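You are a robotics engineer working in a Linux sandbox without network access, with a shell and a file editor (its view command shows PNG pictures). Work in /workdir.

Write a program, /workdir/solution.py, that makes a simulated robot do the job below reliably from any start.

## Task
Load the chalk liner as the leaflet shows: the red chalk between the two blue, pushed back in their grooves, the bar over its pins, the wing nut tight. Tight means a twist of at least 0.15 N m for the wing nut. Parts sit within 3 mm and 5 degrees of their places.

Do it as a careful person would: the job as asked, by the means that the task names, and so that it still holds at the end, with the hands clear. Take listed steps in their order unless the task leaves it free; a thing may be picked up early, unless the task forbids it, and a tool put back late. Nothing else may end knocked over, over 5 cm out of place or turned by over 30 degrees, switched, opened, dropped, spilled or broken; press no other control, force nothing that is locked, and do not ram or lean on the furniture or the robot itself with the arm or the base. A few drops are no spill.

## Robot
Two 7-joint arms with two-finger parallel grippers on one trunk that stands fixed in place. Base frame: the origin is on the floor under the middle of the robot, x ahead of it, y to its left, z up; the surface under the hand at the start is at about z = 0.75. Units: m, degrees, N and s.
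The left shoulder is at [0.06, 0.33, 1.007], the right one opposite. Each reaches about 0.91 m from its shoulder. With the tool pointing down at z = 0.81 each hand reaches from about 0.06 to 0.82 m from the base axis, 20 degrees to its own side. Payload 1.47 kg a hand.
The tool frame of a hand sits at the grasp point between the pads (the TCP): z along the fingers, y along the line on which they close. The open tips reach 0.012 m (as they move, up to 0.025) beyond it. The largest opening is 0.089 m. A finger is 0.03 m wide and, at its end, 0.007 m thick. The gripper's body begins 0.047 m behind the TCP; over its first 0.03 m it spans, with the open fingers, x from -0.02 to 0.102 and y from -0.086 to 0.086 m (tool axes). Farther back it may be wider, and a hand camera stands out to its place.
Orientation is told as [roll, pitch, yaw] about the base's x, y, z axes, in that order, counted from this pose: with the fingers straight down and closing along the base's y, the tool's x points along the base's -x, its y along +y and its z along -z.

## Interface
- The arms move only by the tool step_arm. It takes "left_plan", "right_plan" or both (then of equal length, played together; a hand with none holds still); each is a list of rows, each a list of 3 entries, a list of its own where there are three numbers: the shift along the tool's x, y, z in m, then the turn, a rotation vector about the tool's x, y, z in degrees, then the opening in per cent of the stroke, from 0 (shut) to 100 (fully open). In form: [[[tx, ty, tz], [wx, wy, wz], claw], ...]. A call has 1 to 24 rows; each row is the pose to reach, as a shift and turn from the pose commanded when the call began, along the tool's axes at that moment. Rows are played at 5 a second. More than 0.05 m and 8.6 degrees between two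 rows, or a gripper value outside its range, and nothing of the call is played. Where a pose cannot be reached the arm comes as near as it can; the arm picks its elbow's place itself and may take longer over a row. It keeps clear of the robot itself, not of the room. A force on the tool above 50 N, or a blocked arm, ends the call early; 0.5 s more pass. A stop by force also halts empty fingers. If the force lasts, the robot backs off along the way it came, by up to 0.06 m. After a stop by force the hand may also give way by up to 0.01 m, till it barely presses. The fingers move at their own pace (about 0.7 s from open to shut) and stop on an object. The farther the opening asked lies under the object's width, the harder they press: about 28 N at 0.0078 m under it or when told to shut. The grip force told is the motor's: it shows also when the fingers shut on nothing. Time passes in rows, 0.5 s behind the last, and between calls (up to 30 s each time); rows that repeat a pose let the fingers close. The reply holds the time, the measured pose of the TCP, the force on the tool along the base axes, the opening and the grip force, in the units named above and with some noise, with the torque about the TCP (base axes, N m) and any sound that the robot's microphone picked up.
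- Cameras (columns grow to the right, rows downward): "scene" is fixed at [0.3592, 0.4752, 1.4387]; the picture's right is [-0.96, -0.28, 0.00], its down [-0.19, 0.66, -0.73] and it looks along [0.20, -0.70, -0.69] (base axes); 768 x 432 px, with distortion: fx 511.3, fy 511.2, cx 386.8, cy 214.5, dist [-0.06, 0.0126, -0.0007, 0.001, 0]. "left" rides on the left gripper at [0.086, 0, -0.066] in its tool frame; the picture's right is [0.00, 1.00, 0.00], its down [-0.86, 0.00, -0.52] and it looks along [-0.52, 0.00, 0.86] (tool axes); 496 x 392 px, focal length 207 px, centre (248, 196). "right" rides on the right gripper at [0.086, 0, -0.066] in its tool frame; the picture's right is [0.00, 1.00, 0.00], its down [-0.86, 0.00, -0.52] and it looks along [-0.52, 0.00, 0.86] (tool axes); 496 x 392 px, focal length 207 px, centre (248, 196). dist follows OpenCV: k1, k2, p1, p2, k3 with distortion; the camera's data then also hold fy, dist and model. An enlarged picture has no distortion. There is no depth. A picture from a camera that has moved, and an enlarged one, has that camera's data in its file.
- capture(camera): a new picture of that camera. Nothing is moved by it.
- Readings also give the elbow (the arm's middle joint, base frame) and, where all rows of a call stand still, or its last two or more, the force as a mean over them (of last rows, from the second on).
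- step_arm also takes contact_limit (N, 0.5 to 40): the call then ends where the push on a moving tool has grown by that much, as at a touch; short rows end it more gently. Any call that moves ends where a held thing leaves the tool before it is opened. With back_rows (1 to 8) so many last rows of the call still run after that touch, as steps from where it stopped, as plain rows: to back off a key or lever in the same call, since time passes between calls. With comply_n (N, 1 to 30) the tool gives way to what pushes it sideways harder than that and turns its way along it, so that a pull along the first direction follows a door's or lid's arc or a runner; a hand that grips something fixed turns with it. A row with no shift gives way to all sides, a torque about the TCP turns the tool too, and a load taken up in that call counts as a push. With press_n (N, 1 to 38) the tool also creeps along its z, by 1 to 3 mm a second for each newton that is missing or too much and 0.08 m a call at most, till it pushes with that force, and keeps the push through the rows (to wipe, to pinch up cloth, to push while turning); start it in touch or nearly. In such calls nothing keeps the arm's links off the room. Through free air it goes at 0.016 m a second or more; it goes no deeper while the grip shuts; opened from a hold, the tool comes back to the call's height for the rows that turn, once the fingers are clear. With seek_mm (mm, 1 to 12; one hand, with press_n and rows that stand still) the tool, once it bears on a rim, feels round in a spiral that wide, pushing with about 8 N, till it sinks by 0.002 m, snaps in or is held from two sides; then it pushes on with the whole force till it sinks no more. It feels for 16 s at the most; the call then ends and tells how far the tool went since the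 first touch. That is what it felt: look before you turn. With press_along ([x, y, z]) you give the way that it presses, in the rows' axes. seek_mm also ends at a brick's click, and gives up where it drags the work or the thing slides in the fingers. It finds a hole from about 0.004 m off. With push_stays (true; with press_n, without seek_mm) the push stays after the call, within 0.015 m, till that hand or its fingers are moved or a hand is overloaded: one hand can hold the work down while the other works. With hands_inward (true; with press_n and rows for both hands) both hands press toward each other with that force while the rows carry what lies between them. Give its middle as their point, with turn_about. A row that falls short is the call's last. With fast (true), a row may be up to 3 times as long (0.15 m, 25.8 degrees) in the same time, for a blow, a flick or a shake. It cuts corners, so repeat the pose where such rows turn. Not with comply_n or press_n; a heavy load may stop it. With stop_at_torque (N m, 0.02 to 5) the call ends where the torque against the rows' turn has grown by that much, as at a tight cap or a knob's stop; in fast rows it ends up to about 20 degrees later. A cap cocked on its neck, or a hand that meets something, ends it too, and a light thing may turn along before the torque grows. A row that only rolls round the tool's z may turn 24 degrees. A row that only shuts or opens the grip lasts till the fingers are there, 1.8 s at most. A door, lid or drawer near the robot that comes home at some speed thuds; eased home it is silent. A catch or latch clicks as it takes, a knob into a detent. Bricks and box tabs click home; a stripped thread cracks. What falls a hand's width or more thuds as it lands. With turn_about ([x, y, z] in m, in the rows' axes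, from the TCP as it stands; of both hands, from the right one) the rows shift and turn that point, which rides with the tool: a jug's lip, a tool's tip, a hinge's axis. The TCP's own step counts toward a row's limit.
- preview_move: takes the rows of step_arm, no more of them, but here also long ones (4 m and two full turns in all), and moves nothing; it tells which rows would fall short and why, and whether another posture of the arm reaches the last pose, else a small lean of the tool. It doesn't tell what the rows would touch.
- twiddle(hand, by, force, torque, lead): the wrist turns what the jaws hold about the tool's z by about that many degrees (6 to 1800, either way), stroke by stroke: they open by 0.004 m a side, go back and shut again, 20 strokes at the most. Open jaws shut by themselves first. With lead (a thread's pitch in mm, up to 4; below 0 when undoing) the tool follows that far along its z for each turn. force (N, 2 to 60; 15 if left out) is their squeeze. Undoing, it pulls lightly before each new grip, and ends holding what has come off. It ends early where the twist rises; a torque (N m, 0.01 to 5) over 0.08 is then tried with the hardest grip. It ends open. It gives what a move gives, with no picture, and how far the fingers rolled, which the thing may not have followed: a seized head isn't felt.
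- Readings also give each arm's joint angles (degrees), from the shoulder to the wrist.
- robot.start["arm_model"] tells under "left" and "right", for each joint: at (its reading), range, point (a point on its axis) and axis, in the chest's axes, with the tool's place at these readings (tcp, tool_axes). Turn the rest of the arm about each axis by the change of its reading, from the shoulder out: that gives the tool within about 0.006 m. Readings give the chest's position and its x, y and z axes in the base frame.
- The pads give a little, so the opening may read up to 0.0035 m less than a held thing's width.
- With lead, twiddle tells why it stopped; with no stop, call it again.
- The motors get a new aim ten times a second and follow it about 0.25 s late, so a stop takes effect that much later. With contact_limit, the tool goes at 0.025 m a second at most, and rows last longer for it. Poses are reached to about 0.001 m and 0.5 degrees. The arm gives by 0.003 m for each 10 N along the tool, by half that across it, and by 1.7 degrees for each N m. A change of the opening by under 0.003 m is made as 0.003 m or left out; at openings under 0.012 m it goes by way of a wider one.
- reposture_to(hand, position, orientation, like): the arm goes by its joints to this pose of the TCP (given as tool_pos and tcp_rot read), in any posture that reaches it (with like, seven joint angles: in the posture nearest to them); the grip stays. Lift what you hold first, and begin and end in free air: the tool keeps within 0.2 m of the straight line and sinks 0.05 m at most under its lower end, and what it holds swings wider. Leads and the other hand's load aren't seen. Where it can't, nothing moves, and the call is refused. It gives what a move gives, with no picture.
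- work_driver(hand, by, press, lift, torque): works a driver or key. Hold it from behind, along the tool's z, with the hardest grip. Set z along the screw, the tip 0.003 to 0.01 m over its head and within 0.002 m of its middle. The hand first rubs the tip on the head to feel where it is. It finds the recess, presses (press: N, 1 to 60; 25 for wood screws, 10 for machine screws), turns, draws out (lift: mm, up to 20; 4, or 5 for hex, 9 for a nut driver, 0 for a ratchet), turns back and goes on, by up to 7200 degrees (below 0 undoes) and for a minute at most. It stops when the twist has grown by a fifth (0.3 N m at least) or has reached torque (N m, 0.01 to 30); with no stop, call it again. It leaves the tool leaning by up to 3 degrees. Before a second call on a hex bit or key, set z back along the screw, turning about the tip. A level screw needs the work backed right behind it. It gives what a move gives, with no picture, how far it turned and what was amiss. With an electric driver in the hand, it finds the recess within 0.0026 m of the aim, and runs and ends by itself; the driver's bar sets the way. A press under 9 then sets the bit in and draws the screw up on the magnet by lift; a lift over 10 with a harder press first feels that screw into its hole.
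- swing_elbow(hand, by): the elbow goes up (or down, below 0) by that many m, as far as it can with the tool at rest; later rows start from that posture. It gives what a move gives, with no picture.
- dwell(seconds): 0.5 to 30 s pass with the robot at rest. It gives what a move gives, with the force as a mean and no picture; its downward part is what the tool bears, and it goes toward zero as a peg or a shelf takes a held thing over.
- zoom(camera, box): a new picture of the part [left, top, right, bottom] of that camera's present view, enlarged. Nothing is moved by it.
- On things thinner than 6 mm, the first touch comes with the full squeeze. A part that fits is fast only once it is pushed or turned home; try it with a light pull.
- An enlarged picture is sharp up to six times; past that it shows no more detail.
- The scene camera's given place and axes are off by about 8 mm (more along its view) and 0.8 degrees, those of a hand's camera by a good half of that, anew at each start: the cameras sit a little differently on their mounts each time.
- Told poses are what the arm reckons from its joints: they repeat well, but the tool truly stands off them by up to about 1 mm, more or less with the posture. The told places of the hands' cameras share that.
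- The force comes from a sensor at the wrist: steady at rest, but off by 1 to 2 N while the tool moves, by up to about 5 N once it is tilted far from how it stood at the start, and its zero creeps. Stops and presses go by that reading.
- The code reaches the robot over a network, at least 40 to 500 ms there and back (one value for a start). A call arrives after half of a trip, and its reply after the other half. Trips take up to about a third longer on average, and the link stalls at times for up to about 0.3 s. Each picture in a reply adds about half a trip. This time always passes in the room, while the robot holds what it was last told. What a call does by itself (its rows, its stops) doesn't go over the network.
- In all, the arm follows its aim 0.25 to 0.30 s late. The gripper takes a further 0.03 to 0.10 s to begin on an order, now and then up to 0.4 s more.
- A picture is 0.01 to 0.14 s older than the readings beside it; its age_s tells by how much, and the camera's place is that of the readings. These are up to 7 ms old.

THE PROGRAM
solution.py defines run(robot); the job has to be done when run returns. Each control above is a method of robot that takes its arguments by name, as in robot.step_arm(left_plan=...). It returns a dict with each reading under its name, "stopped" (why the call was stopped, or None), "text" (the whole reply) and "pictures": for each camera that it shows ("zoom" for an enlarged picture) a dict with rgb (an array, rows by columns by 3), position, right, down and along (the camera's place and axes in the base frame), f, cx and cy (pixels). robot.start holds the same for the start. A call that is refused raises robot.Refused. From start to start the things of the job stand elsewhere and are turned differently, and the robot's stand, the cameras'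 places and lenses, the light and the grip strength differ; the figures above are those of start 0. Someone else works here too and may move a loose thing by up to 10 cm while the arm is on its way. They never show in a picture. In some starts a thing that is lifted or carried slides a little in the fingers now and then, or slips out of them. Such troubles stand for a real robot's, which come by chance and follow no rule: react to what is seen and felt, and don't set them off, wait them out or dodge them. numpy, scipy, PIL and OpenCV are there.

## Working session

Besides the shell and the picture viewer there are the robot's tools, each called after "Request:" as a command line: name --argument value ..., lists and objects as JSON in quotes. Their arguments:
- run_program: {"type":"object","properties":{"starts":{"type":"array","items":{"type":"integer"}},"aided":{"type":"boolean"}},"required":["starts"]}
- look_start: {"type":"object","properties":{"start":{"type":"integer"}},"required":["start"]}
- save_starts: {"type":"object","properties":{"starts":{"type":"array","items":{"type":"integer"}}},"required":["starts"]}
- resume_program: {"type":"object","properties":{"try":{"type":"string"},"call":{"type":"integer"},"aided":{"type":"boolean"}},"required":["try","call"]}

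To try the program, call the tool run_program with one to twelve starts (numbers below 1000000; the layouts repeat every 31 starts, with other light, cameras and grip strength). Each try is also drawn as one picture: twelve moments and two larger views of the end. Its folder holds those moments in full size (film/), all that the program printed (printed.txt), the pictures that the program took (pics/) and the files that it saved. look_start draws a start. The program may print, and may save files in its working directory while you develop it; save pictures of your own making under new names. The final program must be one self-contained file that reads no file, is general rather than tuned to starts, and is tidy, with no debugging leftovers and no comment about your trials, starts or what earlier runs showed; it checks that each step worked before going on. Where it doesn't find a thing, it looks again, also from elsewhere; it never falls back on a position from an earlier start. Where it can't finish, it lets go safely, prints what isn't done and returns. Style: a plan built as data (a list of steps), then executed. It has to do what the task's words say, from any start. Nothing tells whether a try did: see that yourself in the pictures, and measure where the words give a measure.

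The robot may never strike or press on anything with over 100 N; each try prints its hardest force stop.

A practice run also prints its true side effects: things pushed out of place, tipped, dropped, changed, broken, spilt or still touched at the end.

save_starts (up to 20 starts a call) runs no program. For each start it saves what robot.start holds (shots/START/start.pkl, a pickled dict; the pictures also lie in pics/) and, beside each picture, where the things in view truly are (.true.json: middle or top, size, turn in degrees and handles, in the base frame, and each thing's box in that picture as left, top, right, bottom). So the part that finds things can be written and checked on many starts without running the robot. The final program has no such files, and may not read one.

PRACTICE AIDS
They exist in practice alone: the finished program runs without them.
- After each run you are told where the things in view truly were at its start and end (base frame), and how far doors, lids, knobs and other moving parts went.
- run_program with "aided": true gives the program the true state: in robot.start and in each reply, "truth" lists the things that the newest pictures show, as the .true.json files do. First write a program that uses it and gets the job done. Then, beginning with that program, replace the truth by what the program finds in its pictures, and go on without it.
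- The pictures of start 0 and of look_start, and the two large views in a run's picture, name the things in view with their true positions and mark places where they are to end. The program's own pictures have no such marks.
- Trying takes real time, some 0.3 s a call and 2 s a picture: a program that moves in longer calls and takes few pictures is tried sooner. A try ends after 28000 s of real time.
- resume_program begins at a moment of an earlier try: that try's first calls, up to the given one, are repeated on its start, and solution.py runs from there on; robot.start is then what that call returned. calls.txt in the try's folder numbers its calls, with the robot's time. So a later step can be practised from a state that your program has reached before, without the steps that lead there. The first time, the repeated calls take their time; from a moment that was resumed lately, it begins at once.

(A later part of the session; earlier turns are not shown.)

```bash
cd /workdir; cat dev/src/b_hand.py dev/src/d_parts.py
```

```text
# --------------------------------------------------------------------------------- motion

ROOMY_POSTURE = [-85, 45, 85, 115, -40, 75, -60]      # elbow outward, all joints far from their ends


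class Hand:
    """One arm: its last readings, moves to poses in the base frame, and its camera."""

    def __init__(self, robot, side):
        self.robot, self.side = robot, side
        self.sense = 1 if side == "right" else -1
        model = robot.start["arm_model"][side]
        points = np.array(model["point"])
        self.shoulder = points[0] + robot.start["chest position"]
        self.length = norm(points[3] - points[1]) + norm(points[4] - points[3])
        wrist = np.array(model["tool_axes"]) @ (np.array(model["tcp"]) - points[5])
        self.wrist_aside, self.wrist_back = norm(wrist[:2]), wrist[2]
        self.mount = np.eye(4)      # the camera's true pose in its told frame
        self.balance = np.ones(3)   # the factors on its red, green and blue that undo its colour cast
        self.read(robot.start)
        self.asked = min(self.opening, STROKE)

    def read(self, reply):
        def reading(name):
            return reply[f"{self.side}_{name}"]
        axes = Rotation.from_euler("xyz", reading("tcp_rot"), degrees=True).as_matrix()
        self.pose = frame(reading("tool_pos"), axes) @ DOWN
        self.force = np.array(reply.get(f"{self.side}_mean force", reading("contact_force")))
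        self.opening, self.squeeze = reading("width"), reading("gripper_force")
        self.joints = reading("joint angles")
        self.wrist = self.sense * self.joints[6]
        self.stopped = reply.get("stopped")

    @property
    def place(self):
        return self.pose[:3, 3]

    @property
    def holding(self):
        return self.squeeze > 2.5 and self.opening > max(self.asked + 0.5 * MM, 1.2 * MM)

    @property
    def cramped(self):
        """Whether the arm has drifted into a posture in which a joint may run into its end."""
        return self.joints[1] < 0 or self.joints[5] < 10 or max(abs(self.joints[k]) for k in (0, 2, 4)) > 145

    def spare_reach(self, pose):
        """How much farther the arm could stretch at this pose of the tool."""
        way = pose[:3, :3].T @ (pose[:3, 3] - self.shoulder) - self.wrist_back * Z
        return self.length - np.hypot(norm(way[:2]) - self.wrist_aside, way[2])

    def wrist_at(self, pose):
        """Roughly the last joint's angle at this pose; it grows with a turn about the tool's z."""
        outward = unit((pose[:3, 3] - self.shoulder) * LEVEL)
        return wrap(15 * self.sense - azimuth(pose[:3, :3].T @ rot(swing(-Z, pose[:3, 2])) @ outward))

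    def can(self, pose):
        """Whether the arm takes this pose with ease, and with its wrist well above the tool."""
        way = pose[:3, 3] - self.shoulder
        return (self.spare_reach(pose) > 7 * MM and norm(way[:2]) > 0.25
                and abs(self.wrist_at(pose)) < 155 and unit(way[:2]) @ pose[:2, 2] < 0.72)

    def drawn_in(self, pose, spare=15 * MM):
        """The pose, brought toward the shoulder as far as it lies out of reach."""
        for _ in range(100):
            if self.spare_reach(pose) >= spare:
                break
            pose = frame(5 * MM * unit((self.shoulder - pose[:3, 3]) * LEVEL)) @ pose
        return pose

    def call(self, control, **arguments):
        try:
            self.read(control(**arguments))
        except self.robot.Refused as refusal:
            raise Setback(f"a move was refused: {refusal}") from refusal
        return self.stopped

    def play(self, rows, **options):
        """Plays rows of (shift, turn) in the tool's axes; tells why it stopped early, if it did."""
        claw = float(np.clip(100 * self.asked / STROKE, 0, 100))
        plan = [[[float(v) for v in way], [float(v) for v in angle], claw] for way, angle in rows]
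        return self.call(self.robot.step_arm, **{f"{self.side}_plan": plan}, **options)

    def reposture(self, goal):
        angles = Rotation.from_matrix((goal @ DOWN)[:3, :3]).as_euler("xyz", degrees=True)
        self.call(self.robot.reposture_to, hand=self.side, position=goal[:3, 3].tolist(),
                  orientation=angles.tolist(), like=ROOMY_POSTURE)

    def rest(self, rows=3, **options):
        return self.play([(np.zeros(3), np.zeros(3))] * rows, **options)

    def jaws(self, opening):
        self.asked = opening
        self.rest(1)

    def spin(self, angle, step=20.0, **options):
        """Rolls the tool about its own z, which is clockwise from above when it points down."""
        count = max(1, int(np.ceil(abs(angle) / step)))
        return self.play([(np.zeros(3), Z * angle * (k + 1) / count) for k in range(count)], **options)

    def ease(self):
        """Takes back a downward push, which is stored in the arm's give."""
        for _ in range(3):
            if self.force[2] > 3.5:
                self.play([(-Z * GIVE * (self.force[2] - 1) * share, np.zeros(3)) for share in (0.5, 1, 1)])

    def route(self, start, goal, step, wrist=None):
        """Poses on the straight way, rolling the way round that keeps the wrist inside its range."""
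        lean = swing(start[:3, 2], goal[:3, 2])
        roll = rotvec((rot(lean) @ start[:3, :3]).T @ goal[:3, :3])[2]
        way = goal[:3, 3] - start[:3, 3]

        def on_the_way(t, roll):
            return frame(start[:3, 3] + way * t, rot(lean * t) @ start[:3, :3] @ rot(Z * roll * t))

        wrist = self.wrist_at(start) if wrist is None else wrist
        wrist += wrap(self.wrist_at(on_the_way(1, 0)) - self.wrist_at(start))
        if abs(roll) > 10 or abs(wrist + roll) > 200:
            roll += 360 * round((self.wrist_at(goal) - wrist - roll) / 360)
        count = int(max(1, np.ceil(norm(way) / step), np.ceil(np.hypot(norm(lean), roll) / 8)))
        return [on_the_way(k / count, roll) for k in range(1, count + 1)]

    def move(self, goal, step=0.04, **options):
        poses = self.route(self.pose, goal, step, self.wrist)
        for part in np.array_split(poses, int(np.ceil(len(poses) / 22))):
            if self.play([(pose[:3, 3], rotvec(pose)) for pose in inv(self.pose) @ part], **options):
                break
        return self.stopped

    def off(self, goal):
        """The distance and the angle between the tool and a pose."""
        return norm(goal[:3, 3] - self.place), norm(rotvec(inv(self.pose) @ goal))

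    def go(self, goal, within=2 * MM, step=0.04):
        """A move through free air that has to arrive."""
        for attempt in range(3):
            if self.move(goal, step):
                raise Setback(f"the {self.side} hand was stopped: {self.stopped}")
            distance, angle = self.off(goal)
            if distance < within * (1 + attempt) and angle < within / MM + attempt:
                return
        if distance > 4 * MM or angle > 3:
            raise Setback(f"the {self.side} hand falls short of its pose")

    def feel(self, goal, force, step=3 * MM):
        """Moves slowly toward a pose; tells whether it was stopped on the way."""
        return bool(self.move(goal, step, contact_limit=force))

    def picture(self):
        return self._view(self.robot.capture(camera=self.side)["pictures"][self.side])

    def close_up(self, points):
        """An enlarged picture that just holds these points."""
        whole = self.robot.start["pictures"][self.side]
        size = np.array(whole["rgb"].shape[1::-1], float)
        seen = apply(inv(self.pose @ CAMERA @ self.mount), points)
        pixels = seen[:, :2] / seen[:, 2:].clip(min=0.01) * whole["f"] + (whole["cx"], whole["cy"])
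        low, high = pixels.min(axis=0).clip(0, size), pixels.max(axis=0).clip(0, size)
        half = size / 2 * np.clip(((high - low) / size).max(), 1 / 5.5, 1)
        middle = ((low + high) / 2).clip(half, size - half)
        corners = [int(round(v)) for v in (*(middle - half), *(middle + half))]
        return self._view(self.robot.zoom(camera=self.side, box=corners)["pictures"]["zoom"])

    def _view(self, picture):
        return View(picture, self.mount, self.opening, self.balance)


# ---------------------------------------------------------------------------------- parts

# A way to hold a part: a point between the pads and the closing line in the part's frame, the width
# there, by how much less the jaws are asked to open, how far the fingertips may reach beyond that
# point (mm), how poor a hold it is, by how much the part may shift in it (slacks for a fit), by how
# much the jaws may lean against the line, and how far the point may be from the pads' middle (mm).
Hold = namedtuple("Hold", "point line width squeeze depths cost shifts leans asides",
                  defaults=(0, ((3, 1.5, 2, 1.5, 3, 1.5), (9, 1.5, 6, 3, 20, 3)),
                            (0, 5, -5, 10, -10), (0, 6, -6, 10.5, -10.5, 12, -12)))
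GOOD_FIT = 0.45


class Part:
    """A loose thing: its shape, the ways to hold it, and where it was last seen.

    ups are the directions in its frame that point up when it rests; feet are the points under
    which it is borne.
    """
    shape, holds, symmetries, ups, feet = None, (), (np.eye(4),), (Z,), None

    def __init__(self, name, colour=None):
        self.name, self.colour, self.pose = name, colour, None

    @property
    def place(self):
        return apply(self.pose, self.shape.middle)

    def tidy(self, pose, up=Z):
        """Of the poses that look alike, the one that is most nearly right side up."""
        return pose

    def put(self, pose, level):
        """The pose lowered or raised till the part rests on what is under it."""
        return raised(pose, level(apply(pose, self.feet)) - self.bottom(pose))

    def bottom(self, pose):
        return apply(pose, self.shape.points)[:, 2].min()

    def rests(self, pose, level):
        """The poses next to this one in which the part would rest, the nearest first."""
        ups = np.unique([(same[:3, :3] @ up).round(6) for up, same in product(self.ups, self.symmetries)], axis=0)
        ups = sorted(ups @ pose[:3, :3].T, key=lambda up: -up[2])
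        middle = apply(pose, self.shape.middle)
        return [self.put(frame(middle, rot(swing(up, Z))) @ frame(-middle) @ pose, level)
                for up in ups if up is ups[0] or angle_between(up, ups[0]) < 25]

    def shown(self, views, pose, others):
        """Whether the pictures show the part's colour where it should be."""
        return True

    def slide(self, views, pose, others):
        """How far the part lies along its x from this pose, where its edges alone would not tell."""
        return 0.0

    def blobs(self, views, level, sizes):
        """Middle and direction of the patches of the part's colour, the likeliest in size first."""
        found = []
        for view in views:
            mask = cv2.GaussianBlur(self.colour(view.rgb), (0, 0), view.f / 300) > 0.4
            mask = cv2.morphologyEx(mask.astype(np.uint8), cv2.MORPH_CLOSE, np.ones((3, 3), np.uint8),
                                    iterations=round(view.f / 200))
            _, labels, stats, _ = cv2.connectedComponentsWithStats(mask)
            for label in np.nonzero(stats[1:, cv2.CC_STAT_AREA] > 15)[0] + 1:
                pixels = np.argwhere(labels == label)[:, ::-1]
                pixels = pixels[::1 + len(pixels) // 2000]
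                points = view.on_level(pixels, level(None) + 7 * MM)
                points = view.on_level(pixels, level(points[::1 + len(points) // 30], 75) + 7 * MM)
                axes = np.linalg.eigh(np.cov(points[:, :2].T))[1][:, ::-1]
                low, high = np.percentile(points[:, :2] @ axes, (1, 99), axis=0)
                misfit = np.abs(np.log((high - low + MM) / sizes)).sum()
                if misfit < 1.8 and norm(points[0] - view.eye) < 0.5:
                    found.append((misfit, np.r_[axes @ (low + high) / 2, points[0, 2]], azimuth(axes[:, 0])))
        return [blob[1:] for blob in sorted(found, key=lambda blob: blob[0])]

    def outlines(self, views, level, heights, yaws):
        """Poses at which the part's outline, seen from above, matches edges in the pictures."""
        pitch, poses = 1.5 * MM, []
        flat = self.shape.at[:, 2] > self.face - 0.9 * MM
        flat &= (self.shape.at[:, 2] < self.face + 0.2 * MM) & (np.abs(self.shape.along[:, 2]) < 0.1)
        marks, along = self.shape.at[flat] - self.shape.middle, self.shape.along[flat]
        size = int(norm(marks[:, :2], axis=1).max() / pitch) + 4

        def draw(yaw):
            cells = np.rint(apply(turn(z=yaw), marks)[:, :2] / pitch).astype(int) + size
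            twice = 2 * (np.arctan2(along[:, 1], along[:, 0]) + np.radians(yaw))
            patterns = np.zeros((2, 2 * size + 1, 2 * size + 1), np.float32)
            for pattern, wave in zip(patterns, (np.cos(twice), np.sin(twice))):
                np.add.at(pattern, tuple(cells.T), wave / len(marks))
            return patterns

        for view, height in product(views, heights):
            height += level(None) + self.face - self.shape.low[2]
            rim = view.on_level(box((0, view.rgb.shape[1]), (0, view.rgb.shape[0]), (0,))[:, :2], height)
            low, high = (np.clip(end, view.eye - 0.27, view.eye + 0.27)[:2] for end in (rim.min(0), rim.max(0)))
            layers = edge_directions(*view.from_above(view.rgb, low, ((high - low) / pitch).astype(int) + 1,
                                                      pitch, height))
            for score, x, y, yaw in best_matches(layers, draw, yaws, low, pitch, 2):
                pose = shift(x, y, height - self.face) @ turn(z=yaw) @ shift(*-self.shape.middle[:2])
                poses.append((score, pose))
        return [pose for _, pose in sorted(poses, key=lambda entry: -entry[0])]


class Chalk(Part):
    shape, symmetries = CHALK, (np.eye(4), turn(z=180))
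    feet = np.arange(-30, 31, 3)[:, None] * X * MM
    holds = [Hold(x * MM * X, Y, 2 * CHALK_RADIUS, 5.5 * MM, (6.5, 3.2), cost)
             for x, cost in ((28, 0), (-28, 0), (35.5, 0.3), (-35.5, 0.3), (0, 0))]

    def tidy(self, pose, up=Z):
        side = unit(np.cross(up, pose[:3, 0]))
        return frame(pose[:3, 3], np.c_[pose[:3, 0], side, np.cross(pose[:3, 0], side)])

    def shown(self, views, pose, others):
        axis = apply(pose, np.arange(-37, 38, 2)[:, None] * X * MM)
        rgb = np.vstack([view.colours(axis, others) for view in views])
        return len(rgb) > 8 and np.mean(self.colour(rgb) > 0.3) > 0.9

    def slide(self, views, pose, others):
        """The long sides match wherever along them it lies, so this goes by where its colour ends."""
        line, slides = apply(pose, np.arange(-70, 71)[:, None] * X * MM), np.arange(-26, 27) * MM
        misses = 0.2 * np.abs(slides) / MM
        for view in views:
            seen = line[view.sees(line, others)]
            coloured = self.colour(view.colours(seen)) > 0.3
            behind, eye = apply(inv(pose), seen + 12 * MM * unit(seen - view.eye)), apply(inv(pose), view.eye)
            misses += [(CHALK.hides(eye - X * slide, behind - X * slide) != coloured).sum() for slide in slides]
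        return slides[misses.argmin()] if misses.min() < 10 * len(views) else 0.0

    def guesses(self, views, level):
        for middle, yaw in self.blobs(views, level, np.array([80, 11]) * MM):
            yield [self.put(frame(middle) @ turn(z=yaw), level)]


class Bar(Part):
    shape, face = BAR, BAR_HALF[2]
    feet = box(np.arange(-40, 41, 5), (-19.5, 19.5), (0,)) * MM
    holds = [Hold(np.zeros(3), Y, 2 * BAR_HALF[1], 8 * MM, (6.5, 2.2))]

    def tidy(self, pose, up=Z):
        return pose if pose[:3, 2] @ up > 0 else pose @ turn(y=180)

    def guesses(self, views, level):
        for pose in self.outlines(views, level, (-BOARD_THICKNESS, 0, 8 * MM), range(0, 180, 3)):
            yield [self.put(pose @ turn(z=yaw), level) for yaw in (0, 180)]


class Nut(Part):
    """It stands on its foot, lies on the tops of its wings, or lies on its hub, rolled to some degree."""
    shape, symmetries, feet = NUT, (np.eye(4), turn(z=180)), np.array([(0, 0, 4.5 * MM)])
    ups = [Z, rot(X * -30)[:, 1], *(rot(Z * roll)[:, 1] for roll in (0, 16, -16, 24, -24))]
    pinch = Hold(np.array([0, 0, 13.5]) * MM, Y, 2.8 * MM, 2.8 * MM, (3.2,), 0, ((0, 1, 4, 1, 0, 1),))
    loosely = ((3, 1.5, 2, 3, 3, 3), (5, 1.5, 5, 17, 20, 10))
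    tips = Hold(WING_TIP[2] * Z, X, 2 * WING_TIP[0], 7 * MM, (7, 5.2, 3.7), 1, loosely, (0,))
    ends = Hold(NUT.middle, Z, NUT.high[2], 7 * MM, (5.4, 4.2), 1.5, loosely, (0, 5, -5), (0,))
    holds = [pinch, tips, ends]

    def bottom(self, pose):
        """A wing's tip does not count: it may hang over an edge."""
        return apply(pose, NUT.points[np.abs(NUT.points[:, 0]) < 12 * MM])[:, 2].min()

    def shown(self, views, pose, others):
        """Only the round hub counts: the flat wings may glare."""
        hub = apply(pose, box((-3.5, 0, 3.5), (-3.5, 0, 3.5), (2, 4.5, 7)) * MM)
        rgb = np.vstack([view.colours(hub, others) for view in views])
        return not len(rgb) or np.mean(self.colour(rgb) > 0.2) > 0.25

    def guesses(self, views, level):
        rests = [turn(z=yaw) @ turn(*swing(up, Z))
                 for up in self.ups[:5] for yaw in range(0, 360 if up[1] else 180, 30)]
        for middle, _ in self.blobs(views, level, np.array([27, 15]) * MM):
            yield [self.put(frame(middle) @ rest @ frame(-NUT.middle), level) for rest in rests]


class Holder(Part):
    shape, face = HOLDER, HOLDER_TOP
    feet = box((-40, 40), (-60, 0), (0,)) * MM
    holds = [Hold(np.array([0, 38, 8]) * MM, X, 23.5 * MM, 8 * MM, (5,))]

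    def guesses(self, views, level):
        for pose in self.outlines(views, level, (MAT_TOP, -BOARD_THICKNESS / 2), range(0, 360, 3)):
            yield [self.put(pose, level)]
```

```bash
cd /workdir; cat dev/src/e_cell.py dev/src/f_handle.py
```

```text
# --------------------------------------------------------------- the workplace and its things

TABLE_ABOUT = 0.75
LOOKING_HEIGHT, OVERVIEW_HEIGHT = 0.10, 0.19
# How far a fit may move a thing: three shifts (mm) and three turns (degrees).
RESTING, TUMBLED = (5, 5, 0.3, 0.6, 0.6, 5), (5, 5, 7, 14, 14, 5)
Load = namedtuple("Load", "hand part held grip")


def around(shape, pose, margin):
    """Points that enclose a shape with a margin."""
    return np.vstack([apply(pose, shape.points) + margin * way for way in (X, -X, Y, -Y)])


class Cell:
    """The two hands, what is known of the things, and the ways to look at them and move among them."""

    def __init__(self, robot):
        self.robot = robot
        self.right, self.left = self.hands = Hand(robot, "right"), Hand(robot, "left")
        self.board = None
        self.holder, self.bar, self.nut = Holder("holder"), Bar("bar"), Nut("wing nut", brass)
        self.chalks = [Chalk("blue chalk", blue), Chalk("red chalk", red), Chalk("blue chalk", blue)]
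        self.parts = [self.holder, *self.chalks, self.bar, self.nut]
        self.parked = set()
        self.load = None
        self.clamped = False
        self.sides = cycle((-100, 100, 0))

    def things(self, *but):
        if self.load:
            self.load.part.pose = self.load.hand.pose @ self.load.held
        return [(BOARD, self.board)] + [(part.shape, part.pose) for part in self.parts
                                        if part.pose is not None and part not in but]

    def level(self, part, points, share=100):
        """The height of what may lie under this part at these points; with none, the board's."""
        if points is None:
            return self.board[2, 3]
        above = self.parts[[type(other) for other in self.parts].index(type(part)):]
        heights = [shape.height(apply(inv(pose), points)) + pose[2, 3] for shape, pose in self.things(*above)]
        return max(np.percentile(np.max(heights, axis=0).clip(min=0), share, method="lower"),
                   self.board[2, 3] - BOARD_THICKNESS)

    def overhangs(self, part, pose):
        """Whether the part stands out over the board's edge, where it may have tipped."""
        points = apply(inv(self.board) @ pose, part.shape.points)[:, :2]
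        return np.maximum(BOARD.low[:2] - points, points - BOARD.high[:2]).max() > 5 * MM

    def room(self, tool, opening, *but):
        """The least room around the hand at this pose; the gripper's body has to keep farther off."""
        least = np.inf
        for shape, pose in [(SURROUNDINGS, self.board), *self.things(*but)]:
            least = min(least, gap(fingers_at(opening), tool, shape, pose),
                        gap(GRIPPER, tool, shape, pose, 25 * MM) - 6 * MM)
            if least < 0:
                break
        return least

    # ---- moving about

    def passable(self, hand, start, goal):
        """Whether the straight way between two poses is within reach and clear of everything."""
        carried = self.load[1:2] if self.load else ()
        for tool in hand.route(start, goal, 0.02)[::-2]:
            if hand.spare_reach(tool) < 2 * MM or self.room(tool, max(hand.asked, hand.opening), *carried) < 7 * MM:
                return False
            if carried and any(gap(carried[0].shape, tool @ self.load.held, shape, pose) < 10 * MM
                               for shape, pose in self.things(*carried)):
                return False
        return True

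    def travel(self, hand, goal, within=2 * MM):
        """Brings a hand to a pose over the things, on the lowest way that is clear."""
        for other in self.hands:
            if other is not hand or (hand.cramped and not self.load):
                self.park(other)
        self.parked.discard(hand)
        lowest = self.board[2, 3] + (0.064 if self.load else 0.075)
        for lift, inward in product(np.arange(0, 0.16, 0.012), (0, 0.06)):
            ends = [raised(end, max(0, lowest + lift - end[2, 3])) for end in (hand.pose, goal)]
            vias = [hand.drawn_in(end, inward) for end in ends] if inward else []
            way = [ends[0], *vias, ends[1]]
            if all(self.passable(hand, a, b) for a, b in zip(way, way[1:])):
                break
        else:
            way = [hand.drawn_in(raised(end, max(0, lowest + 0.1 - end[2, 3]))) for end in (hand.pose, goal)]
        step = 0.02 if self.load else 0.04
        for pose in way:
            if min(norm(hand.pose - pose), norm(goal - pose)) > MM:
                hand.go(pose, 8 * MM, step)
        hand.go(goal, within, step)

    def park(self, hand):
        """Takes a hand up and aside, out of the other one's way, with the arm in a roomy posture."""
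        if hand in self.parked:
            return
        rest = tool_pose(hand.shoulder + (0.39, -0.17 * hand.sense, 0), -90 * hand.sense)
        if hand.place[2] < TABLE_ABOUT + 0.15:
            hand.move(raised(hand.pose, 0.05))
            hand.move(hand.drawn_in(raised(hand.pose, 0.06), 0.05))
        hand.move(rest)
        if hand.joints[1] < 30 or hand.cramped or hand.off(rest)[0] > 0.02:
            hand.reposture(rest)
        if hand.off(rest)[0] > 0.02:
            raise Setback(f"the {hand.side} hand does not get out of the way")
        self.parked.add(hand)

    def viewpoint(self, hand, target, height, wrist):
        """A pose from which the hand's camera looks down on a point, and how poor it is."""
        options = []
        for yaw in range(0, 360, 20):
            wish = tool_pose(target + height * Z, yaw) @ shift(x=-0.45 * height)
            tool = hand.drawn_in(wish)
            x, y, z = apply(inv(tool @ CAMERA), target)
            if hand.can(tool) and self.room(tool, STROKE) > 10 * MM:
                options.append((abs(hand.wrist_at(tool) - wrist) / 200 + norm(tool - wish) / 0.04
                                + 4 * max(0, abs(x / z) - 0.5) + 8 * max(0, abs(y / z + 0.3) - 0.35), tool))
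        return min(options, key=lambda option: option[0], default=(np.inf, None))

    def look_at(self, target, height, wrist=None):
        """Brings the handiest camera over a point, the wrist near that angle or as it is; gives its hand."""
        options = [(*self.viewpoint(hand, target, height, hand.wrist if wrist is None else wrist), hand)
                   for hand in self.hands]
        _, tool, hand = min(options, key=lambda option: option[0] + 1.5 * (option[2] in self.parked))
        if tool is None:
            raise Setback("no camera can be brought there")
        hand.asked = STROKE
        self.travel(hand, tool, 10 * MM)
        return hand

    # ---- finding things

    def possible(self, part, pose):
        """Whether the part could lie there: not on the leaflet, and not where its twin is."""
        place = apply(pose, part.shape.middle)
        x, y, _ = apply(inv(self.board), place)
        twins = [other for other in self.parts
                 if other is not part and other.name == part.name and other.pose is not None]
        return (-0.35 < x < BOARD.high[0] and abs(y) < 0.42
                and all(norm((other.place - place)[:2]) > 8 * MM for other in twins))

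    def fit(self, part, views, pose, slack):
        """The part's fit at rest near a pose; it may turn out to lie higher or aslant."""
        others = self.things(part)
        rests = part.rests(pose, partial(self.level, part))
        found = best_of(fit(views, part.shape, rest, slack, others, part.colour)
                        for rest in (rests if slack is RESTING else rests[:1]))
        slide = part.slide(views, found.pose, others)
        if abs(slide) > 2 * MM:
            found = fit(views, part.shape, found.pose @ shift(slide), slack, others, part.colour)
        aslant = np.abs(apply(rests[0], part.shape.points) - apply(pose, part.shape.points)).max() > 2 * MM
        poor = found.score < 0.52 and (aslant or found.score > 0.2) and part is not self.holder
        if slack is RESTING and (poor or (part in (self.holder, self.bar) and self.overhangs(part, found.pose))):
            tumbled = fit(views, part.shape, pose if aslant else found.pose, TUMBLED, others, part.colour)
            found = tumbled if tumbled.score > found.score + 0.12 else found
        if found.count < 25 or not part.shown(views, found.pose, others) or not self.possible(part, found.pose):
            return found._replace(score=0.0)
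        return found._replace(pose=part.tidy(found.pose))

    def candidates(self, part, views):
        """Fits of the part anywhere in the pictures, the best first."""
        groups = (group for group in part.guesses(views, partial(self.level, part)) if self.possible(part, group[0]))
        found = []
        for group in islice(groups, 5):
            slack, used = RESTING, views
            if part is self.nut:
                place = apply(group[0], NUT.middle)
                slack, used = (*RESTING[:5], 16), [max(views, key=lambda view: view.detail(place))]
            found.append(best_of(self.fit(part, used, pose, slack) for pose in group))
            if part is self.nut and found[-1].score > GOOD_FIT:
                break
        return sorted(found, key=lambda one: -one.score)

    def still_there(self, part, view):
        """Brings the part's pose up to date if the picture shows it about where it was."""
        found = self.fit(part, [view], part.pose, RESTING)
        if found.score > GOOD_FIT:
            self.update(part, found.pose)
        return found.score > GOOD_FIT

    def update(self, part, pose):
        """Notes a part's new pose; what lies on the holder goes along with that."""
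        if part is self.holder and part.pose is not None:
            carried = self.load.part if self.load else None
            for other in self.parts[1:]:
                if other.pose is not None and other is not carried:
                    x, y, z = apply(inv(part.pose), other.place)
                    if abs(x) < 0.045 and -0.075 < y < 0 and GROOVE_FLOOR < z:
                        other.pose = pose @ inv(part.pose) @ other.pose
        part.pose = pose

    def follow_board(self, view):
        """Keeps up with the board, which lies loose on the table."""
        found = fit([view], MAT, self.board, (6, 6, 0.1, 0.1, 0.1, 2), self.things()[1:], green)
        if found.count < 40:
            return
        if found.score < GOOD_FIT:
            rough = find_mat([view], self.board[2, 3] + MAT_TOP)
            found = fit([view], MAT, rough.pose, (15, 15, 0.1, 0.1, 0.1, 4), self.things()[1:], green)
        moved = norm(apply(found.pose, MAT.points) - apply(self.board, MAT.points), axis=1).max()
        if found.score > GOOD_FIT and moved > 3 * MM:
            self.board = shift(*found.pose[:2, 3], self.board[2, 3]) @ turn(z=azimuth(found.pose[:3, 0]))

    def confirm(self, part):
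        """Takes a close look where the part is thought to be; tells whether it was found there."""
        for _ in range(2):
            aim = part.place
            hand = self.look_at(aim, LOOKING_HEIGHT)
            view = hand.close_up(around(part.shape, part.pose, 18 * MM))
            found = [self.fit(part, [view], part.pose, RESTING)]
            if found[0].score < 0.6 or (part is self.nut and part.pose[2, 2] < 0.9):
                found += self.candidates(part, [view])[:1]
            best = best_of(found)
            if best.score < GOOD_FIT:
                return False
            self.update(part, best.pose)
            if norm(part.place - aim) < 12 * MM:
                break
        return True

    def locate(self, part):
        """Finds a part: where it was last seen, else around there, else all over the workplace.

        Each search looks from another side than the one before it.
        """
        last = [] if part.pose is None else [part.place]
        if last and self.confirm(part):
            return
        spots = apply(self.board, box((0.06, -0.07, -0.2), (-0.2, 0, 0.2), (0,)))
        spots = sorted(spots, key=lambda spot: norm(spot - (last or [apply(self.board, 0.1 * X)])[0]))
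        wrist = next(self.sides)
        for spot in [*last, *spots]:
            hand = self.look_at(spot, OVERVIEW_HEIGHT, wrist)
            views = [hand.picture()]
            self.follow_board(views[0])
            if part.colour:
                views.append(hand.close_up(spot + box((-0.11, 0.11), (-0.12, 0.12), (0,))))
            for found in self.candidates(part, views)[:2]:
                if found.score > 0.3:
                    self.update(part, found.pose)
                    if self.confirm(part):
                        return
        part.pose = None
        raise Setback(f"the {part.name} is nowhere to be seen")


# ------------------------------------------------------------------- picking up, putting down

# tool: the pose in which the part is taken; held: the part's pose in the tool's frame after that.
Grip = namedtuple("Grip", "cost tool held hold opening")
HOVER = 30 * MM
NUT_LEAN = 22       # a nut let go at this angle from upright falls onto its foot
RAKE = 40 * MM      # how far a part that lies out of reach is drawn in at a time


def grips(part, pose, holds):
    """Ways to take the part as it lies, the best first; whether they are free is not yet known."""
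    found = []
    for hold, side in product(holds, (1, -1)):
        point, line = apply(pose, hold.point), side * pose[:3, :3] @ hold.line
        if abs(line[2]) > 0.48:
            continue
        across = unit(np.cross(line, -Z))
        square = frame(axes=np.c_[across, line, np.cross(across, line)])
        for tilt, lean in product((0, 6, -6, 12, -12, 24, -24, 36, -36, -48, -60), hold.leans):
            axes = square @ turn(x=lean) @ turn(y=tilt)
            squared = frame(point, rot(swing(line, axes[:3, 1]))) @ frame(-point) @ pose
            for aside, (rank, depth) in product(hold.asides, enumerate(hold.depths)):
                tool = frame(point) @ axes @ shift(-aside * MM, 0, depth * MM - tip_reach(hold.width))
                held = part.tidy(inv(tool) @ squared, -Z)
                cost = (hold.cost + abs(tilt) / 12 + abs(lean) / 7 + 0.4 * rank + 0.03 * abs(aside)
                        + 0.4 * (abs(aside) > 11) + (apply(held, part.shape.middle)[0] < -15 * MM))
                found.append(Grip(cost, tool, held, hold, hold.width + 10 * MM))
    return sorted(found, key=lambda grip: grip.cost)


def able_hands(cell, *tools):
    """The hands that can come down to all of these poses, the one that is at work first."""
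    return [hand for hand in sorted(cell.hands, key=lambda hand: hand in cell.parked)
            if all(hand.can(tool) and hand.can(raised(tool, HOVER)) for tool in tools)]


def plan(cell, part, pose, goals, suits=None):
    """The best (hand, grip, goal) that takes the part from this pose to one of the goals, or None."""
    for grip in filter(suits, grips(part, pose, part.holds)):
        if able_hands(cell, grip.tool) and free(cell, part, grip, grip.tool):
            for hand, goal in product(able_hands(cell, grip.tool), goals):
                tool = goal @ inv(grip.held)
                if hand.can(tool) and hand.can(raised(tool, HOVER)) and free(cell, part, grip, tool):
                    return hand, grip, goal
    return None


def free(cell, part, grip, tool, margin=0.7 * MM):
    """Whether the fingers have room to come down at this pose, and to shut."""
    return cell.room(tool, grip.hold.width, part) > margin and all(
        cell.room(raised(tool, height), grip.opening, part) > margin + height / 8 for height in (0, 8 * MM, HOVER))


def lay_bys(cell, part, rests):
    """Poses in which the part could be put down on the free table in front of the board."""
    poses = []
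    for y, yaw, rest in product((0.06, -0.03, 0.15, -0.13), range(0, 360, 30), rests):
        pose = cell.board @ shift(-0.16, y) @ turn(z=yaw) @ rest @ frame(-part.shape.middle)
        pose = raised(pose, cell.board[2, 3] - BOARD_THICKNESS - part.bottom(pose))
        if all(gap(part.shape, pose, *thing) > 12 * MM for thing in cell.things(part)):
            poses.append(pose)
    return poses


def ledges(cell):
    """Poses in which the nut lies on the board's front edge, its lower wing sticking out over it.

    The pads end short of the fingertips, so only there can they get behind that wing's tip.
    """
    nut, poses = cell.nut, []
    for y, side, same in product((0.07, 0.135, -0.15), (90, -90), nut.symmetries):
        pose = cell.board @ shift(BOARD.low[0] + 11.5 * MM, y) @ turn(y=-16) @ turn(x=side) @ same
        pose = raised(pose, cell.board[2, 3] - nut.bottom(pose))
        if all(gap(NUT, pose, *thing) > 12 * MM for thing in cell.things(nut)[1:]):
            poses.append(pose)
    return poses


def straddle(cell, part, hand, grip):
    """Lowers the open fingers round the part, looking once more from above it and once down there.

    Gives the part's pose in the tool's frame as it will be when they are shut.
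    """
    def look():
        before = apply(part.pose, grip.hold.point)
        if not cell.still_there(part, hand.close_up(around(part.shape, part.pose, 10 * MM))):
            raise Setback(f"the {part.name} is no longer where it was")
        if abs(part.pose[2, :3] @ grip.hold.line - planned[2, :3] @ grip.hold.line) > 0.2:
            raise Setback(f"the {part.name} has rolled")
        return apply(part.pose, grip.hold.point) - before

    hand.asked, planned = grip.opening, part.pose
    cell.travel(hand, raised(grip.tool, HOVER))
    moved, point = look(), apply(part.pose, grip.hold.point)
    tool = frame(point) @ turn(z=rotvec(part.pose @ inv(planned))[2]) @ frame(moved - point) @ grip.tool
    if not free(cell, part, grip, tool, -0.5 * MM):
        raise Setback(f"there is no room beside the {part.name}")
    hand.go(raised(tool, 14 * MM), 0.7 * MM)
    if hand.feel(tool, 3) and hand.place[2] > tool[2, 3] + 1.5 * MM:
        raise Setback(f"the fingers met something on their way to the {part.name}")
    moved = look()
    if norm(moved) > 3.5 * MM:
        raise Setback(f"the {part.name} has moved")
    return frame((moved + tool[:3, 3] - hand.place) @ tool[:3, :3] * (1, 0, 1)) @ grip.held


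def shut(hand, part, grip, least):
    """Shuts the fingers, which have to stop between the least width and the planned one."""
    hand.jaws(grip.hold.width - grip.hold.squeeze)
    if not hand.holding or not least < hand.opening < grip.hold.width + 1.5 * MM:
        hand.jaws(grip.opening)
        raise Setback(f"the fingers did not shut on the {part.name}")


def lift(cell, load):
    cell.load = load
    if load.hand.feel(raised(load.hand.pose, 15 * MM), 6, step=4 * MM):
        raise Setback(f"the {load.part.name} does not come up")


def pick(cell, part, hand, grip):
    held = straddle(cell, part, hand, grip)
    shut(hand, part, grip, grip.hold.width - 4 * MM)
    lift(cell, Load(hand, part, held, grip))
    check_load(cell)


def check_load(cell, view=None):
    """Makes sure that the part is still in the fingers, and measures how it sits there."""
    hand, part, held, grip = cell.load
    others = cell.things(part)[1:]
    if not hand.holding:
        raise Setback(f"the {part.name} has left the fingers")
    view = view or hand.close_up(around(part.shape, hand.pose @ held, 8 * MM))
    found = best_of(fit([view], part.shape, view.tool @ held, slack, others, part.colour, view.tool[:3, :3],
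                        grip.hold.point) for slack in grip.hold.shifts)
    if found.score < 0.33:
        raise Setback(f"the {part.name} sits oddly in the fingers")
    cell.load = cell.load._replace(held=part.tidy(inv(view.tool) @ found.pose, -Z))
    part.pose = hand.pose @ cell.load.held


def let_go(cell):
    """Opens the fingers and takes the hand up off the part."""
    hand, part, held, grip = cell.load
    cell.load = None
    part.pose = part.rests(part.tidy(hand.pose @ held), partial(cell.level, part))[0]
    hand.jaws(grip.opening)
    hand.move(raised(hand.pose, HOVER), 10 * MM)


def set_down(cell):
    """Lowers what is carried till it touches what is under it, and lets go."""
    hand, part, held, _ = cell.load
    above_table = part.bottom(hand.pose @ held) - cell.board[2, 3] + BOARD_THICKNESS
    hand.feel(raised(hand.pose, -above_table - 3 * MM), 2.5, step=2.5 * MM)
    let_go(cell)


def put_down(cell, goal):
    """Takes what is carried to a pose on the table or the board."""
    hand, part = cell.load[:2]
    cell.travel(hand, raised(goal, 22 * MM) @ inv(cell.load.held))
    check_load(cell)
    tool = goal @ inv(cell.load.held)
    if not hand.can(tool) or cell.room(tool, hand.opening, part) < -MM:
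        tool = frame(goal[:3, 3] - part.pose[:3, 3]) @ hand.pose
    hand.move(raised(tool, 10 * MM), 5 * MM)
    set_down(cell)


def carry_to_table(cell):
    """Takes what is held over a free spot of the table, turning it as little as it can.

    It keeps far from the mat's middle, as the holder may just have been moved from there.
    """
    hand, part, held, _ = cell.load
    hand.move(raised(hand.pose, HOVER), 10 * MM)
    spots = lay_bys(cell, part, [frame(axes=(hand.pose @ held)[:3, :3])])
    tools = [tool for tool in (raised(spot, HOVER) @ inv(held) for spot in spots)
             if hand.can(tool) and cell.room(raised(tool, 3 * MM - HOVER), hand.opening, part) > 0]
    if tools:
        cell.travel(hand, min(tools, key=lambda tool: hand.off(tool)[1] * MM - norm((tool @ held - cell.board)[:2, 3])))


def scoop(cell, part):
    """Takes a part that offers no proper hold to the table, between jaws from any side that has room.

    Tells whether there was such a side; wide and slanting jaws would only squeeze the part out.
    """
    holds, middle = [], part.feet.mean(axis=0)
    for yaw in range(0, 180, 10):
        line = rot(Z * yaw)[:, 0] @ part.pose[:3, :3]
        along = (part.shape.points - middle) @ line
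        width = np.ptp(along)
        if width < 70 * MM:
            holds.append(Hold(middle + line * (along.max() - width / 2), line, width, width, (5.2, 3.5),
                              width / (20 * MM), leans=(0,)))
    ways = grips(part, part.pose, holds)
    for grip in ways:
        if grip.cost < ways[0].cost + 2.5 and able_hands(cell, grip.tool) and free(cell, part, grip, grip.tool):
            hand = able_hands(cell, grip.tool)[0]
            held = straddle(cell, part, hand, grip)
            shut(hand, part, grip, 2 * MM)
            lift(cell, Load(hand, part, held, grip))
            carry_to_table(cell)
            set_down(cell)
            return True
    return False


def rakings(cell, part):
    """Ways to draw a part inward with a corner of the shut fingers: (catch, hand, tool, pull), the best first."""
    claw, points, found = fingers_at(0), apply(part.pose, part.shape.at), []
    for hand, yaw, tilt in product(cell.hands, range(-60, 61, 20), (12, 24, 36)):
        along = turn(z=yaw)
        pull = -RAKE * along[:3, 0]
        slant = along @ tool_pose((0, 0, 0), 180) @ turn(y=tilt) @ shift(FINGER_HALF, 0, -tip_reach(0))
        if not hand.can(raised(frame(part.place) @ slant, HOVER)) or any(
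                gap(part.shape, frame(pull * share + 3 * MM * Z) @ part.pose, *thing) < MM
                for share, thing in product((0.3, 0.6, 1), cell.things(part))):
            continue
        for corner in box(np.arange(-4, 25, 2), np.arange(-12, 13, 3), (2, 4, 6, 8)) * MM:
            tool = shift(*part.place[:2], part.bottom(part.pose)) @ frame(apply(along, corner)) @ slant
            if claw.distance(apply(inv(tool), points), 2 * MM).min() > MM:
                caught = claw.distance(apply(inv(frame(pull / 5) @ tool), points)) < -0.5 * MM
                found.append((caught.mean() * along[0, 0], hand, tool, pull))
    return sorted((way for way in found if way[0] > 0.005), key=lambda way: -way[0])


def rake(cell, part):
    """Draws a part that no jaws can take toward the robot."""
    for _, hand, tool, pull in rakings(cell, part):
        if hand.can(raised(tool, HOVER)) and all(cell.room(frame(pull * share) @ tool, 0, part) > MM
                                                 for share in (0, 0.5, 1)):
            hand.asked, before = STROKE / 2, part.place
            cell.travel(hand, raised(tool, HOVER))
            if not cell.still_there(part, hand.close_up(around(part.shape, part.pose, 10 * MM))):
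                raise Setback(f"the {part.name} is no longer where it was")
            tool = frame((part.place - before) * LEVEL) @ tool
            hand.jaws(0)
            hand.go(raised(tool, 14 * MM), 0.7 * MM)
            hand.feel(tool, 2.5, step=2 * MM)
            hand.feel(frame(pull) @ hand.pose, 5)
            hand.move(raised(hand.pose, HOVER), 10 * MM)
            part.pose = frame(pull / 2) @ part.pose
            return
    raise Setback(f"the {part.name} lies where no hand can take it")


def set_aside(cell, part, seats=(), suits=None):
    """Moves the part to the table, to where it can be taken for one of the seats.

    A nut that lies on its side is stood up there, if need be by way of the board's edge.
    """
    if part is cell.nut and part.pose[2, 2] < 0.7:
        standing = lay_bys(cell, part, [turn(x=lean) for lean in (NUT_LEAN, -NUT_LEAN)])
        move = plan(cell, part, part.pose, standing, tips_only) or plan(cell, part, part.pose, ledges(cell))
    else:
        handy = (pose for pose in lay_bys(cell, part, [np.eye(4)])
                 if not seats or plan(cell, part, pose, seats, suits))
        move = plan(cell, part, part.pose, list(islice(handy, 16)))
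    if move:
        pick(cell, part, *move[:2])
        put_down(cell, move[2])
    elif not scoop(cell, part):
        rake(cell, part)


def fetch(cell, part, seats, suits):
    """Takes the part with a grip that suits one of its seats on the holder, and gives that seat."""
    for _ in range(8):
        cell.locate(part)
        goals = [cell.holder.pose @ seat for seat in seats]
        move = plan(cell, part, part.pose, goals, suits)
        if move:
            pick(cell, part, *move[:2])
            return inv(cell.holder.pose) @ move[2]
        set_aside(cell, part, goals, suits)
    raise Setback(f"the {part.name} could not be taken so as to fit")


def tips_only(grip):
    return grip.hold is Nut.tips
```

```bash
cd /workdir; cat dev/hooks.py dev/x_head.py dev/x8.py dev/xb.sh dev/ed.py
```

```text
# ======== development hooks ========
import pickle, time, traceback
LOG=[]; NOW=[0.0]; TRUTH=[None]; CELL=[None]
def _p6(p): return ' '.join('%.1f'%v for v in np.r_[p[:3,3]*1000,rotvec(p)])
def say(*a): print('[%6.1f]'%NOW[0],*a,flush=True)
_read=Hand.read
def read(self,reply):
    _read(self,reply); self.moment=np.array(reply[self.side+'_moment']); NOW[0]=reply.get('time',NOW[0])
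    for l in reply.get('text','').split('\n'):
        if l.startswith(self.side+' hand') and ('reach' in l or 'short' in l): say('SHORT',l[:200],self.joints)
        if l.startswith('sound') or 'microphone' in l: say('SOUND',l[:200])
    if self.stopped: say('STOP',self.side,self.stopped[:110],'at',(self.place*1000).round(1),'F',self.force,'M',self.moment)
Hand.read=read
_view=Hand._view
def view_(self,pic):
    v=_view(self,pic); v.n=len(LOG)
    c=CELL[0]
    LOG.append(dict(t=NOW[0],side=self.side,mount=self.mount,w=self.opening,pic={**{k:pic[k] for k in pic if k!='rgb'},'jpg':cv2.imencode('.jpg',pic['rgb'],[1,96])[1]},fits=[],
        board=c.board,parts=[p.pose for p in c.parts]))
    return v
Hand._view=view_
_cinit=Cell.__init__
def cinit(self,robot): _cinit(self,robot); CELL[0]=self
Cell.__init__=cinit
_NAMES={id(HOLDER):'HOLDER',id(CHALK):'CHALK',id(BAR):'BAR',id(NUT):'NUT',id(MAT):'MAT'}
_fit=fit
def fit(views,shape,pose,slack,*a,**k):
    f=_fit(views,shape,pose,slack,*a,**k)
    if len(views)==1 and hasattr(views[0],'n'): LOG[views[0].n]['fits'].append((_NAMES[id(shape)],pose,tuple(slack),f.pose,f.score,f.count))
    return f
_st=Cell.still_there
def st(self,part,view,*a):
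    old=part.pose; n0=len(LOG[view.n]['fits']); r=_st(self,part,view,*a); fs=max(LOG[view.n]['fits'][n0:],key=lambda f:f[4])
    say('  see',part.name,'#%d'%view.n,r,'score %.2f n %d'%fs[4:6],'moved',((part.pose-old)[:3,3]*1000).round(1),'at',_p6(part.pose)); return r
Cell.still_there=st
_cf=Cell.confirm
def cf(self,part):
    r=_cf(self,part); say('  confirm',part.name,'#%d'%(len(LOG)-1),r,'best %.2f'%max([f[4] for f in LOG[-1]['fits']] or [0]),_p6(part.pose)); return r
Cell.confirm=cf
_cl=check_load
def check_load(cell,view=None):
    _cl(cell,view); say('  held #%d'%(len(LOG)-1),_p6(cell.load.held),'score',['%.2f'%f[4] for f in LOG[-1]['fits'][-2:]],'w %.1f'%(cell.load.hand.opening*1000),np.round(cell.load.hand.joints))
_pick=straddle
def straddle(cell,part,hand,grip):
    say('pick',part.name,hand.side,'cost %.2f'%grip.cost,'w %.1f'%(grip.hold.width*1000),'tool',(grip.tool[:3,3]*1000).round(1),'z',grip.tool[:3,2].round(2),'x',grip.tool[:3,0].round(2),'held',_p6(grip.held),np.round(hand.joints)); return _pick(cell,part,hand,grip)
_pd=put_down
def put_down(cell,goal):
    t=goal@inv(cell.load.held); say('put_down',_p6(goal),'tool z',t[:3,2].round(2),'x',t[:3,0].round(2),'wrist_at %.0f'%cell.load.hand.wrist_at(t)); _pd(cell,goal)
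_dr=scoop
def scoop(cell,part): say('scoop',part.name); return _dr(cell,part)
_rk=rake
def rake(cell,part): say('rake',part.name); _rk(cell,part); h=[h for h in cell.hands if h not in cell.parked][0]; say('  raked',h.side,_p6(h.pose),np.round(h.joints))
_oh=on_holder
def on_holder(cell,part,seat):
    r=_oh(cell,part,seat)
    if norm(r[0])<0.03: say('  on_holder',part.name,(r[0]*1000).round(2),'%.1f'%r[1])
    return r
_lo=lower
def lower(*a):
    r=_lo(*a); say('  lower ended %.1f above'%(r*1000)); return r
_pb=push_back
def push_back(cell,chalk,seat,short): say('push_back',chalk.name,short); _pb(cell,chalk,seat,short)
_spin=Hand.spin
def spin(self,angle,*a,**k):
    w,z=self.wrist,self.place.copy(); r=_spin(self,angle,*a,**k)
    say('  spin %.0f'%angle,{n:v for n,v in k.items() if n!='turn_about'},'wrist %.0f -> %.0f'%(w,self.wrist),'moved',((self.place-z)*1000).round(2),'z %.1f'%(self.place[2]*1000),'F',self.force,'M',self.moment,'w %.1f'%(self.opening*1000)); return r
Hand.spin=spin
_rp=Hand.reposture
def rp(self,goal): q=self.joints; _rp(self,goal); say('  reposture',self.side,q,'->',self.joints)
Hand.reposture=rp
_os=on_stud
def on_stud(cell,hand):
    r=_os(cell,hand); fs=LOG[-1]['fits'][-1]; say('  on_stud #%d'%(len(LOG)-1),r,'score %.2f n %d'%fs[4:6],_p6(inv(cell.holder.pose@NUT_SEAT)@fs[3]),'h %.2f'%(inv(cell.holder.pose@NUT_SEAT)@cell.nut.pose*1000)[2,3],'holder',_p6(cell.holder.pose)); return r
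_hv=head_view
def head_view(cell,hand):
    old=cell.holder.pose; v=_hv(cell,hand); fs=LOG[-1]['fits'][-1]
    say('  see holder #%d'%v.n,'score %.2f n %d'%fs[4:6],'moved',((cell.holder.pose-old)[:3,3]*1000).round(1),'at',_p6(cell.holder.pose)); return v
_play=Hand.play
def play(self,rows,**k):
    r=_play(self,rows,**k)
    if CELL[0] and CELL[0].load and CELL[0].load.part is CELL[0].nut and norm(rows[-1][0])<0.002 and norm(rows[-1][1])<0.01: say('    play',(rows[-1][0]*1000).round(2),'z %.1f'%(self.place[2]*1000),'F',self.force)
    return r
Hand.play=play
_ease=Hand.ease
def ease(self): _ease(self); say('    ease z %.1f'%(self.place[2]*1000),'F',self.force,'M',self.moment)
Hand.ease=ease
_at=attempt
def attempt(action,*a):
    say('==',action.__name__,a[1:])
    def wrapped(*a):
        try: action(*a)
        except Setback: raise
        except Exception: print('FAULT',traceback.format_exc()); raise
    return _at(wrapped,*a)
_run=run
def run(robot):
    np.set_printoptions(suppress=True,linewidth=200)
    try: _run(robot)
    except Exception: traceback.print_exc(); print(traceback.format_exc())
    finally: pickle.dump(LOG,open('log.pkl','wb'))

def restore(robot,run):
    s=pickle.load(open(f'/workdir/runs/{run}/state.pkl','rb')); now=dict(robot.start)
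    class R:
        start={**s['start'],**{k:v for k,v in now.items() if k!='pictures'}}
        def __getattr__(self,n): return getattr(robot,n)
    cell=Cell(R()); cell.board=s['board']
    for h,m in zip(cell.hands,s['mounts']): h.mount=m
    for p,q in zip(cell.parts,s['parts']): p.pose=q
    cell.parked={h for h in cell.hands if h.side in s['parked']}
    return cell
def snap(cell,hand,part,tag='',m=12*MM):
    v=hand.close_up(around(part.shape,part.pose,m))
    f=fit([v],part.shape,part.pose,(4,4,4,15,15,15),(),part.colour)
    say('snap #%d'%v.n,tag,'%.2f'%f.score,_p6(f.pose),'up',f.pose[2,:3].round(2),'w %.1f'%(hand.opening*1000),'sq',hand.squeeze,'F',hand.force,'z %.1f'%(hand.place[2]*1000)); return f
def refit(cell,hand,part,tag=''):
    f=snap(cell,hand,part,tag); part.pose=cell.nut.put(f.pose,partial(cell.level,part)); return f
def from_log(robot,run,start,t,parked):
    L=pickle.load(open(f'/workdir/runs/{run}/log.pkl','rb')); now=dict(robot.start); s0=pickle.load(open(f'/workdir/shots/{start}/start.pkl','rb'))
    class R:
        start={**s0,**{k:v for k,v in now.items() if k!='pictures'}}
        def __getattr__(self,n): return getattr(robot,n)
    cell=Cell(R()); e=[e for e in L if e['t']>=t][0]; cell.board=e['board']
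    for h in cell.hands: h.mount=[e for e in L if e['side']==h.side][-1]['mount'] if sum(e['side']==h.side for e in L)>4 else h.mount
    for p,q in zip(cell.parts,e['parts']): p.pose=q
    cell.parked={h for h in cell.hands if h.side in parked}
    return cell
def slides(cell,hand,tag):
    H=cell.holder.pose; v=hand.close_up(apply(H, box((-58, 58), (-108, 30), (5, 32)) * MM)); out=[]
    h=fit([v],HOLDER,H,(3,3,2,2,2,3),[(BAR,H@BAR_SEAT)]).pose
    for k,c in enumerate(cell.chalks):
        p=H@CHALK_SEATS[k]; others=[(BAR,H@BAR_SEAT)]
        f=fit([v],CHALK,p@shift(c.slide([v],p,others)),RESTING,others,c.colour); out.append('%6.1f'%((inv(p)@f.pose)[0,3]*1000))
    say('SL #%d'%v.n,tag,*out,'holder',_p6(inv(H)@h),'tcp',(hand.place*1000).round(1),'F',hand.force,'M',hand.moment)
def _run(robot):
    import glob
    k=len(glob.glob('/workdir/runs/0[4-9]*_start19'))-5
    bx,by,bz=[(0,0,-2.5),(1.0,0.3,-2.5),(-0.7,1.1,-1),(-0.7,-1,-3),(-0.7,3.2,-3),(-0.7,1.1,1),(-2.7,1.1,-2.5),(1.2,0.9,0)][k%8]
    cell=from_log(robot,'036_start19',19,328,['right']); hand=cell.left; hand.asked=0
    held=frame((-0.0014,-0.0002,0.0363),rot((-1.8,-179.8,-0.1)))
    hand.go(shift(bx*MM,by*MM,bz*MM)@hand.pose,0.4*MM); slides(cell,hand,'before %s %s %s'%(bx,by,bz))
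    cell.nut.pose=cell.holder.pose@NUT_START@turn(z=70)
    hand.jaws(WINGS_FREE); slides(cell,hand,'   after'); on_stud(cell,hand)
#!/bin/bash
cd /workdir; cat dev/src/*.py dev/hooks.py dev/x_head.py $1 > solution.py; python3 -c "import solution"

def sub(path,pairs):
    p='/workdir/dev/src/'+path if '/' not in path else path; s=open(p).read()
    for a,b in pairs:
        assert s.count(a)==1,(path,s.count(a),a)
        s=s.replace(a,b)
    open(p,'w').write(s)
def between(path,a,b,new):
    p='/workdir/dev/src/'+path if '/' not in path else path; s=open(p).read(); i=s.index(a); j=s.index(b,i) if b else len(s)
    open(p,'w').write(s[:i]+new+s[j:])
def rep(name,a,b): sub(name+'.py',[(a,b)])
def btw(name,a,b,new): between(name+'.py',a,b,new)
```

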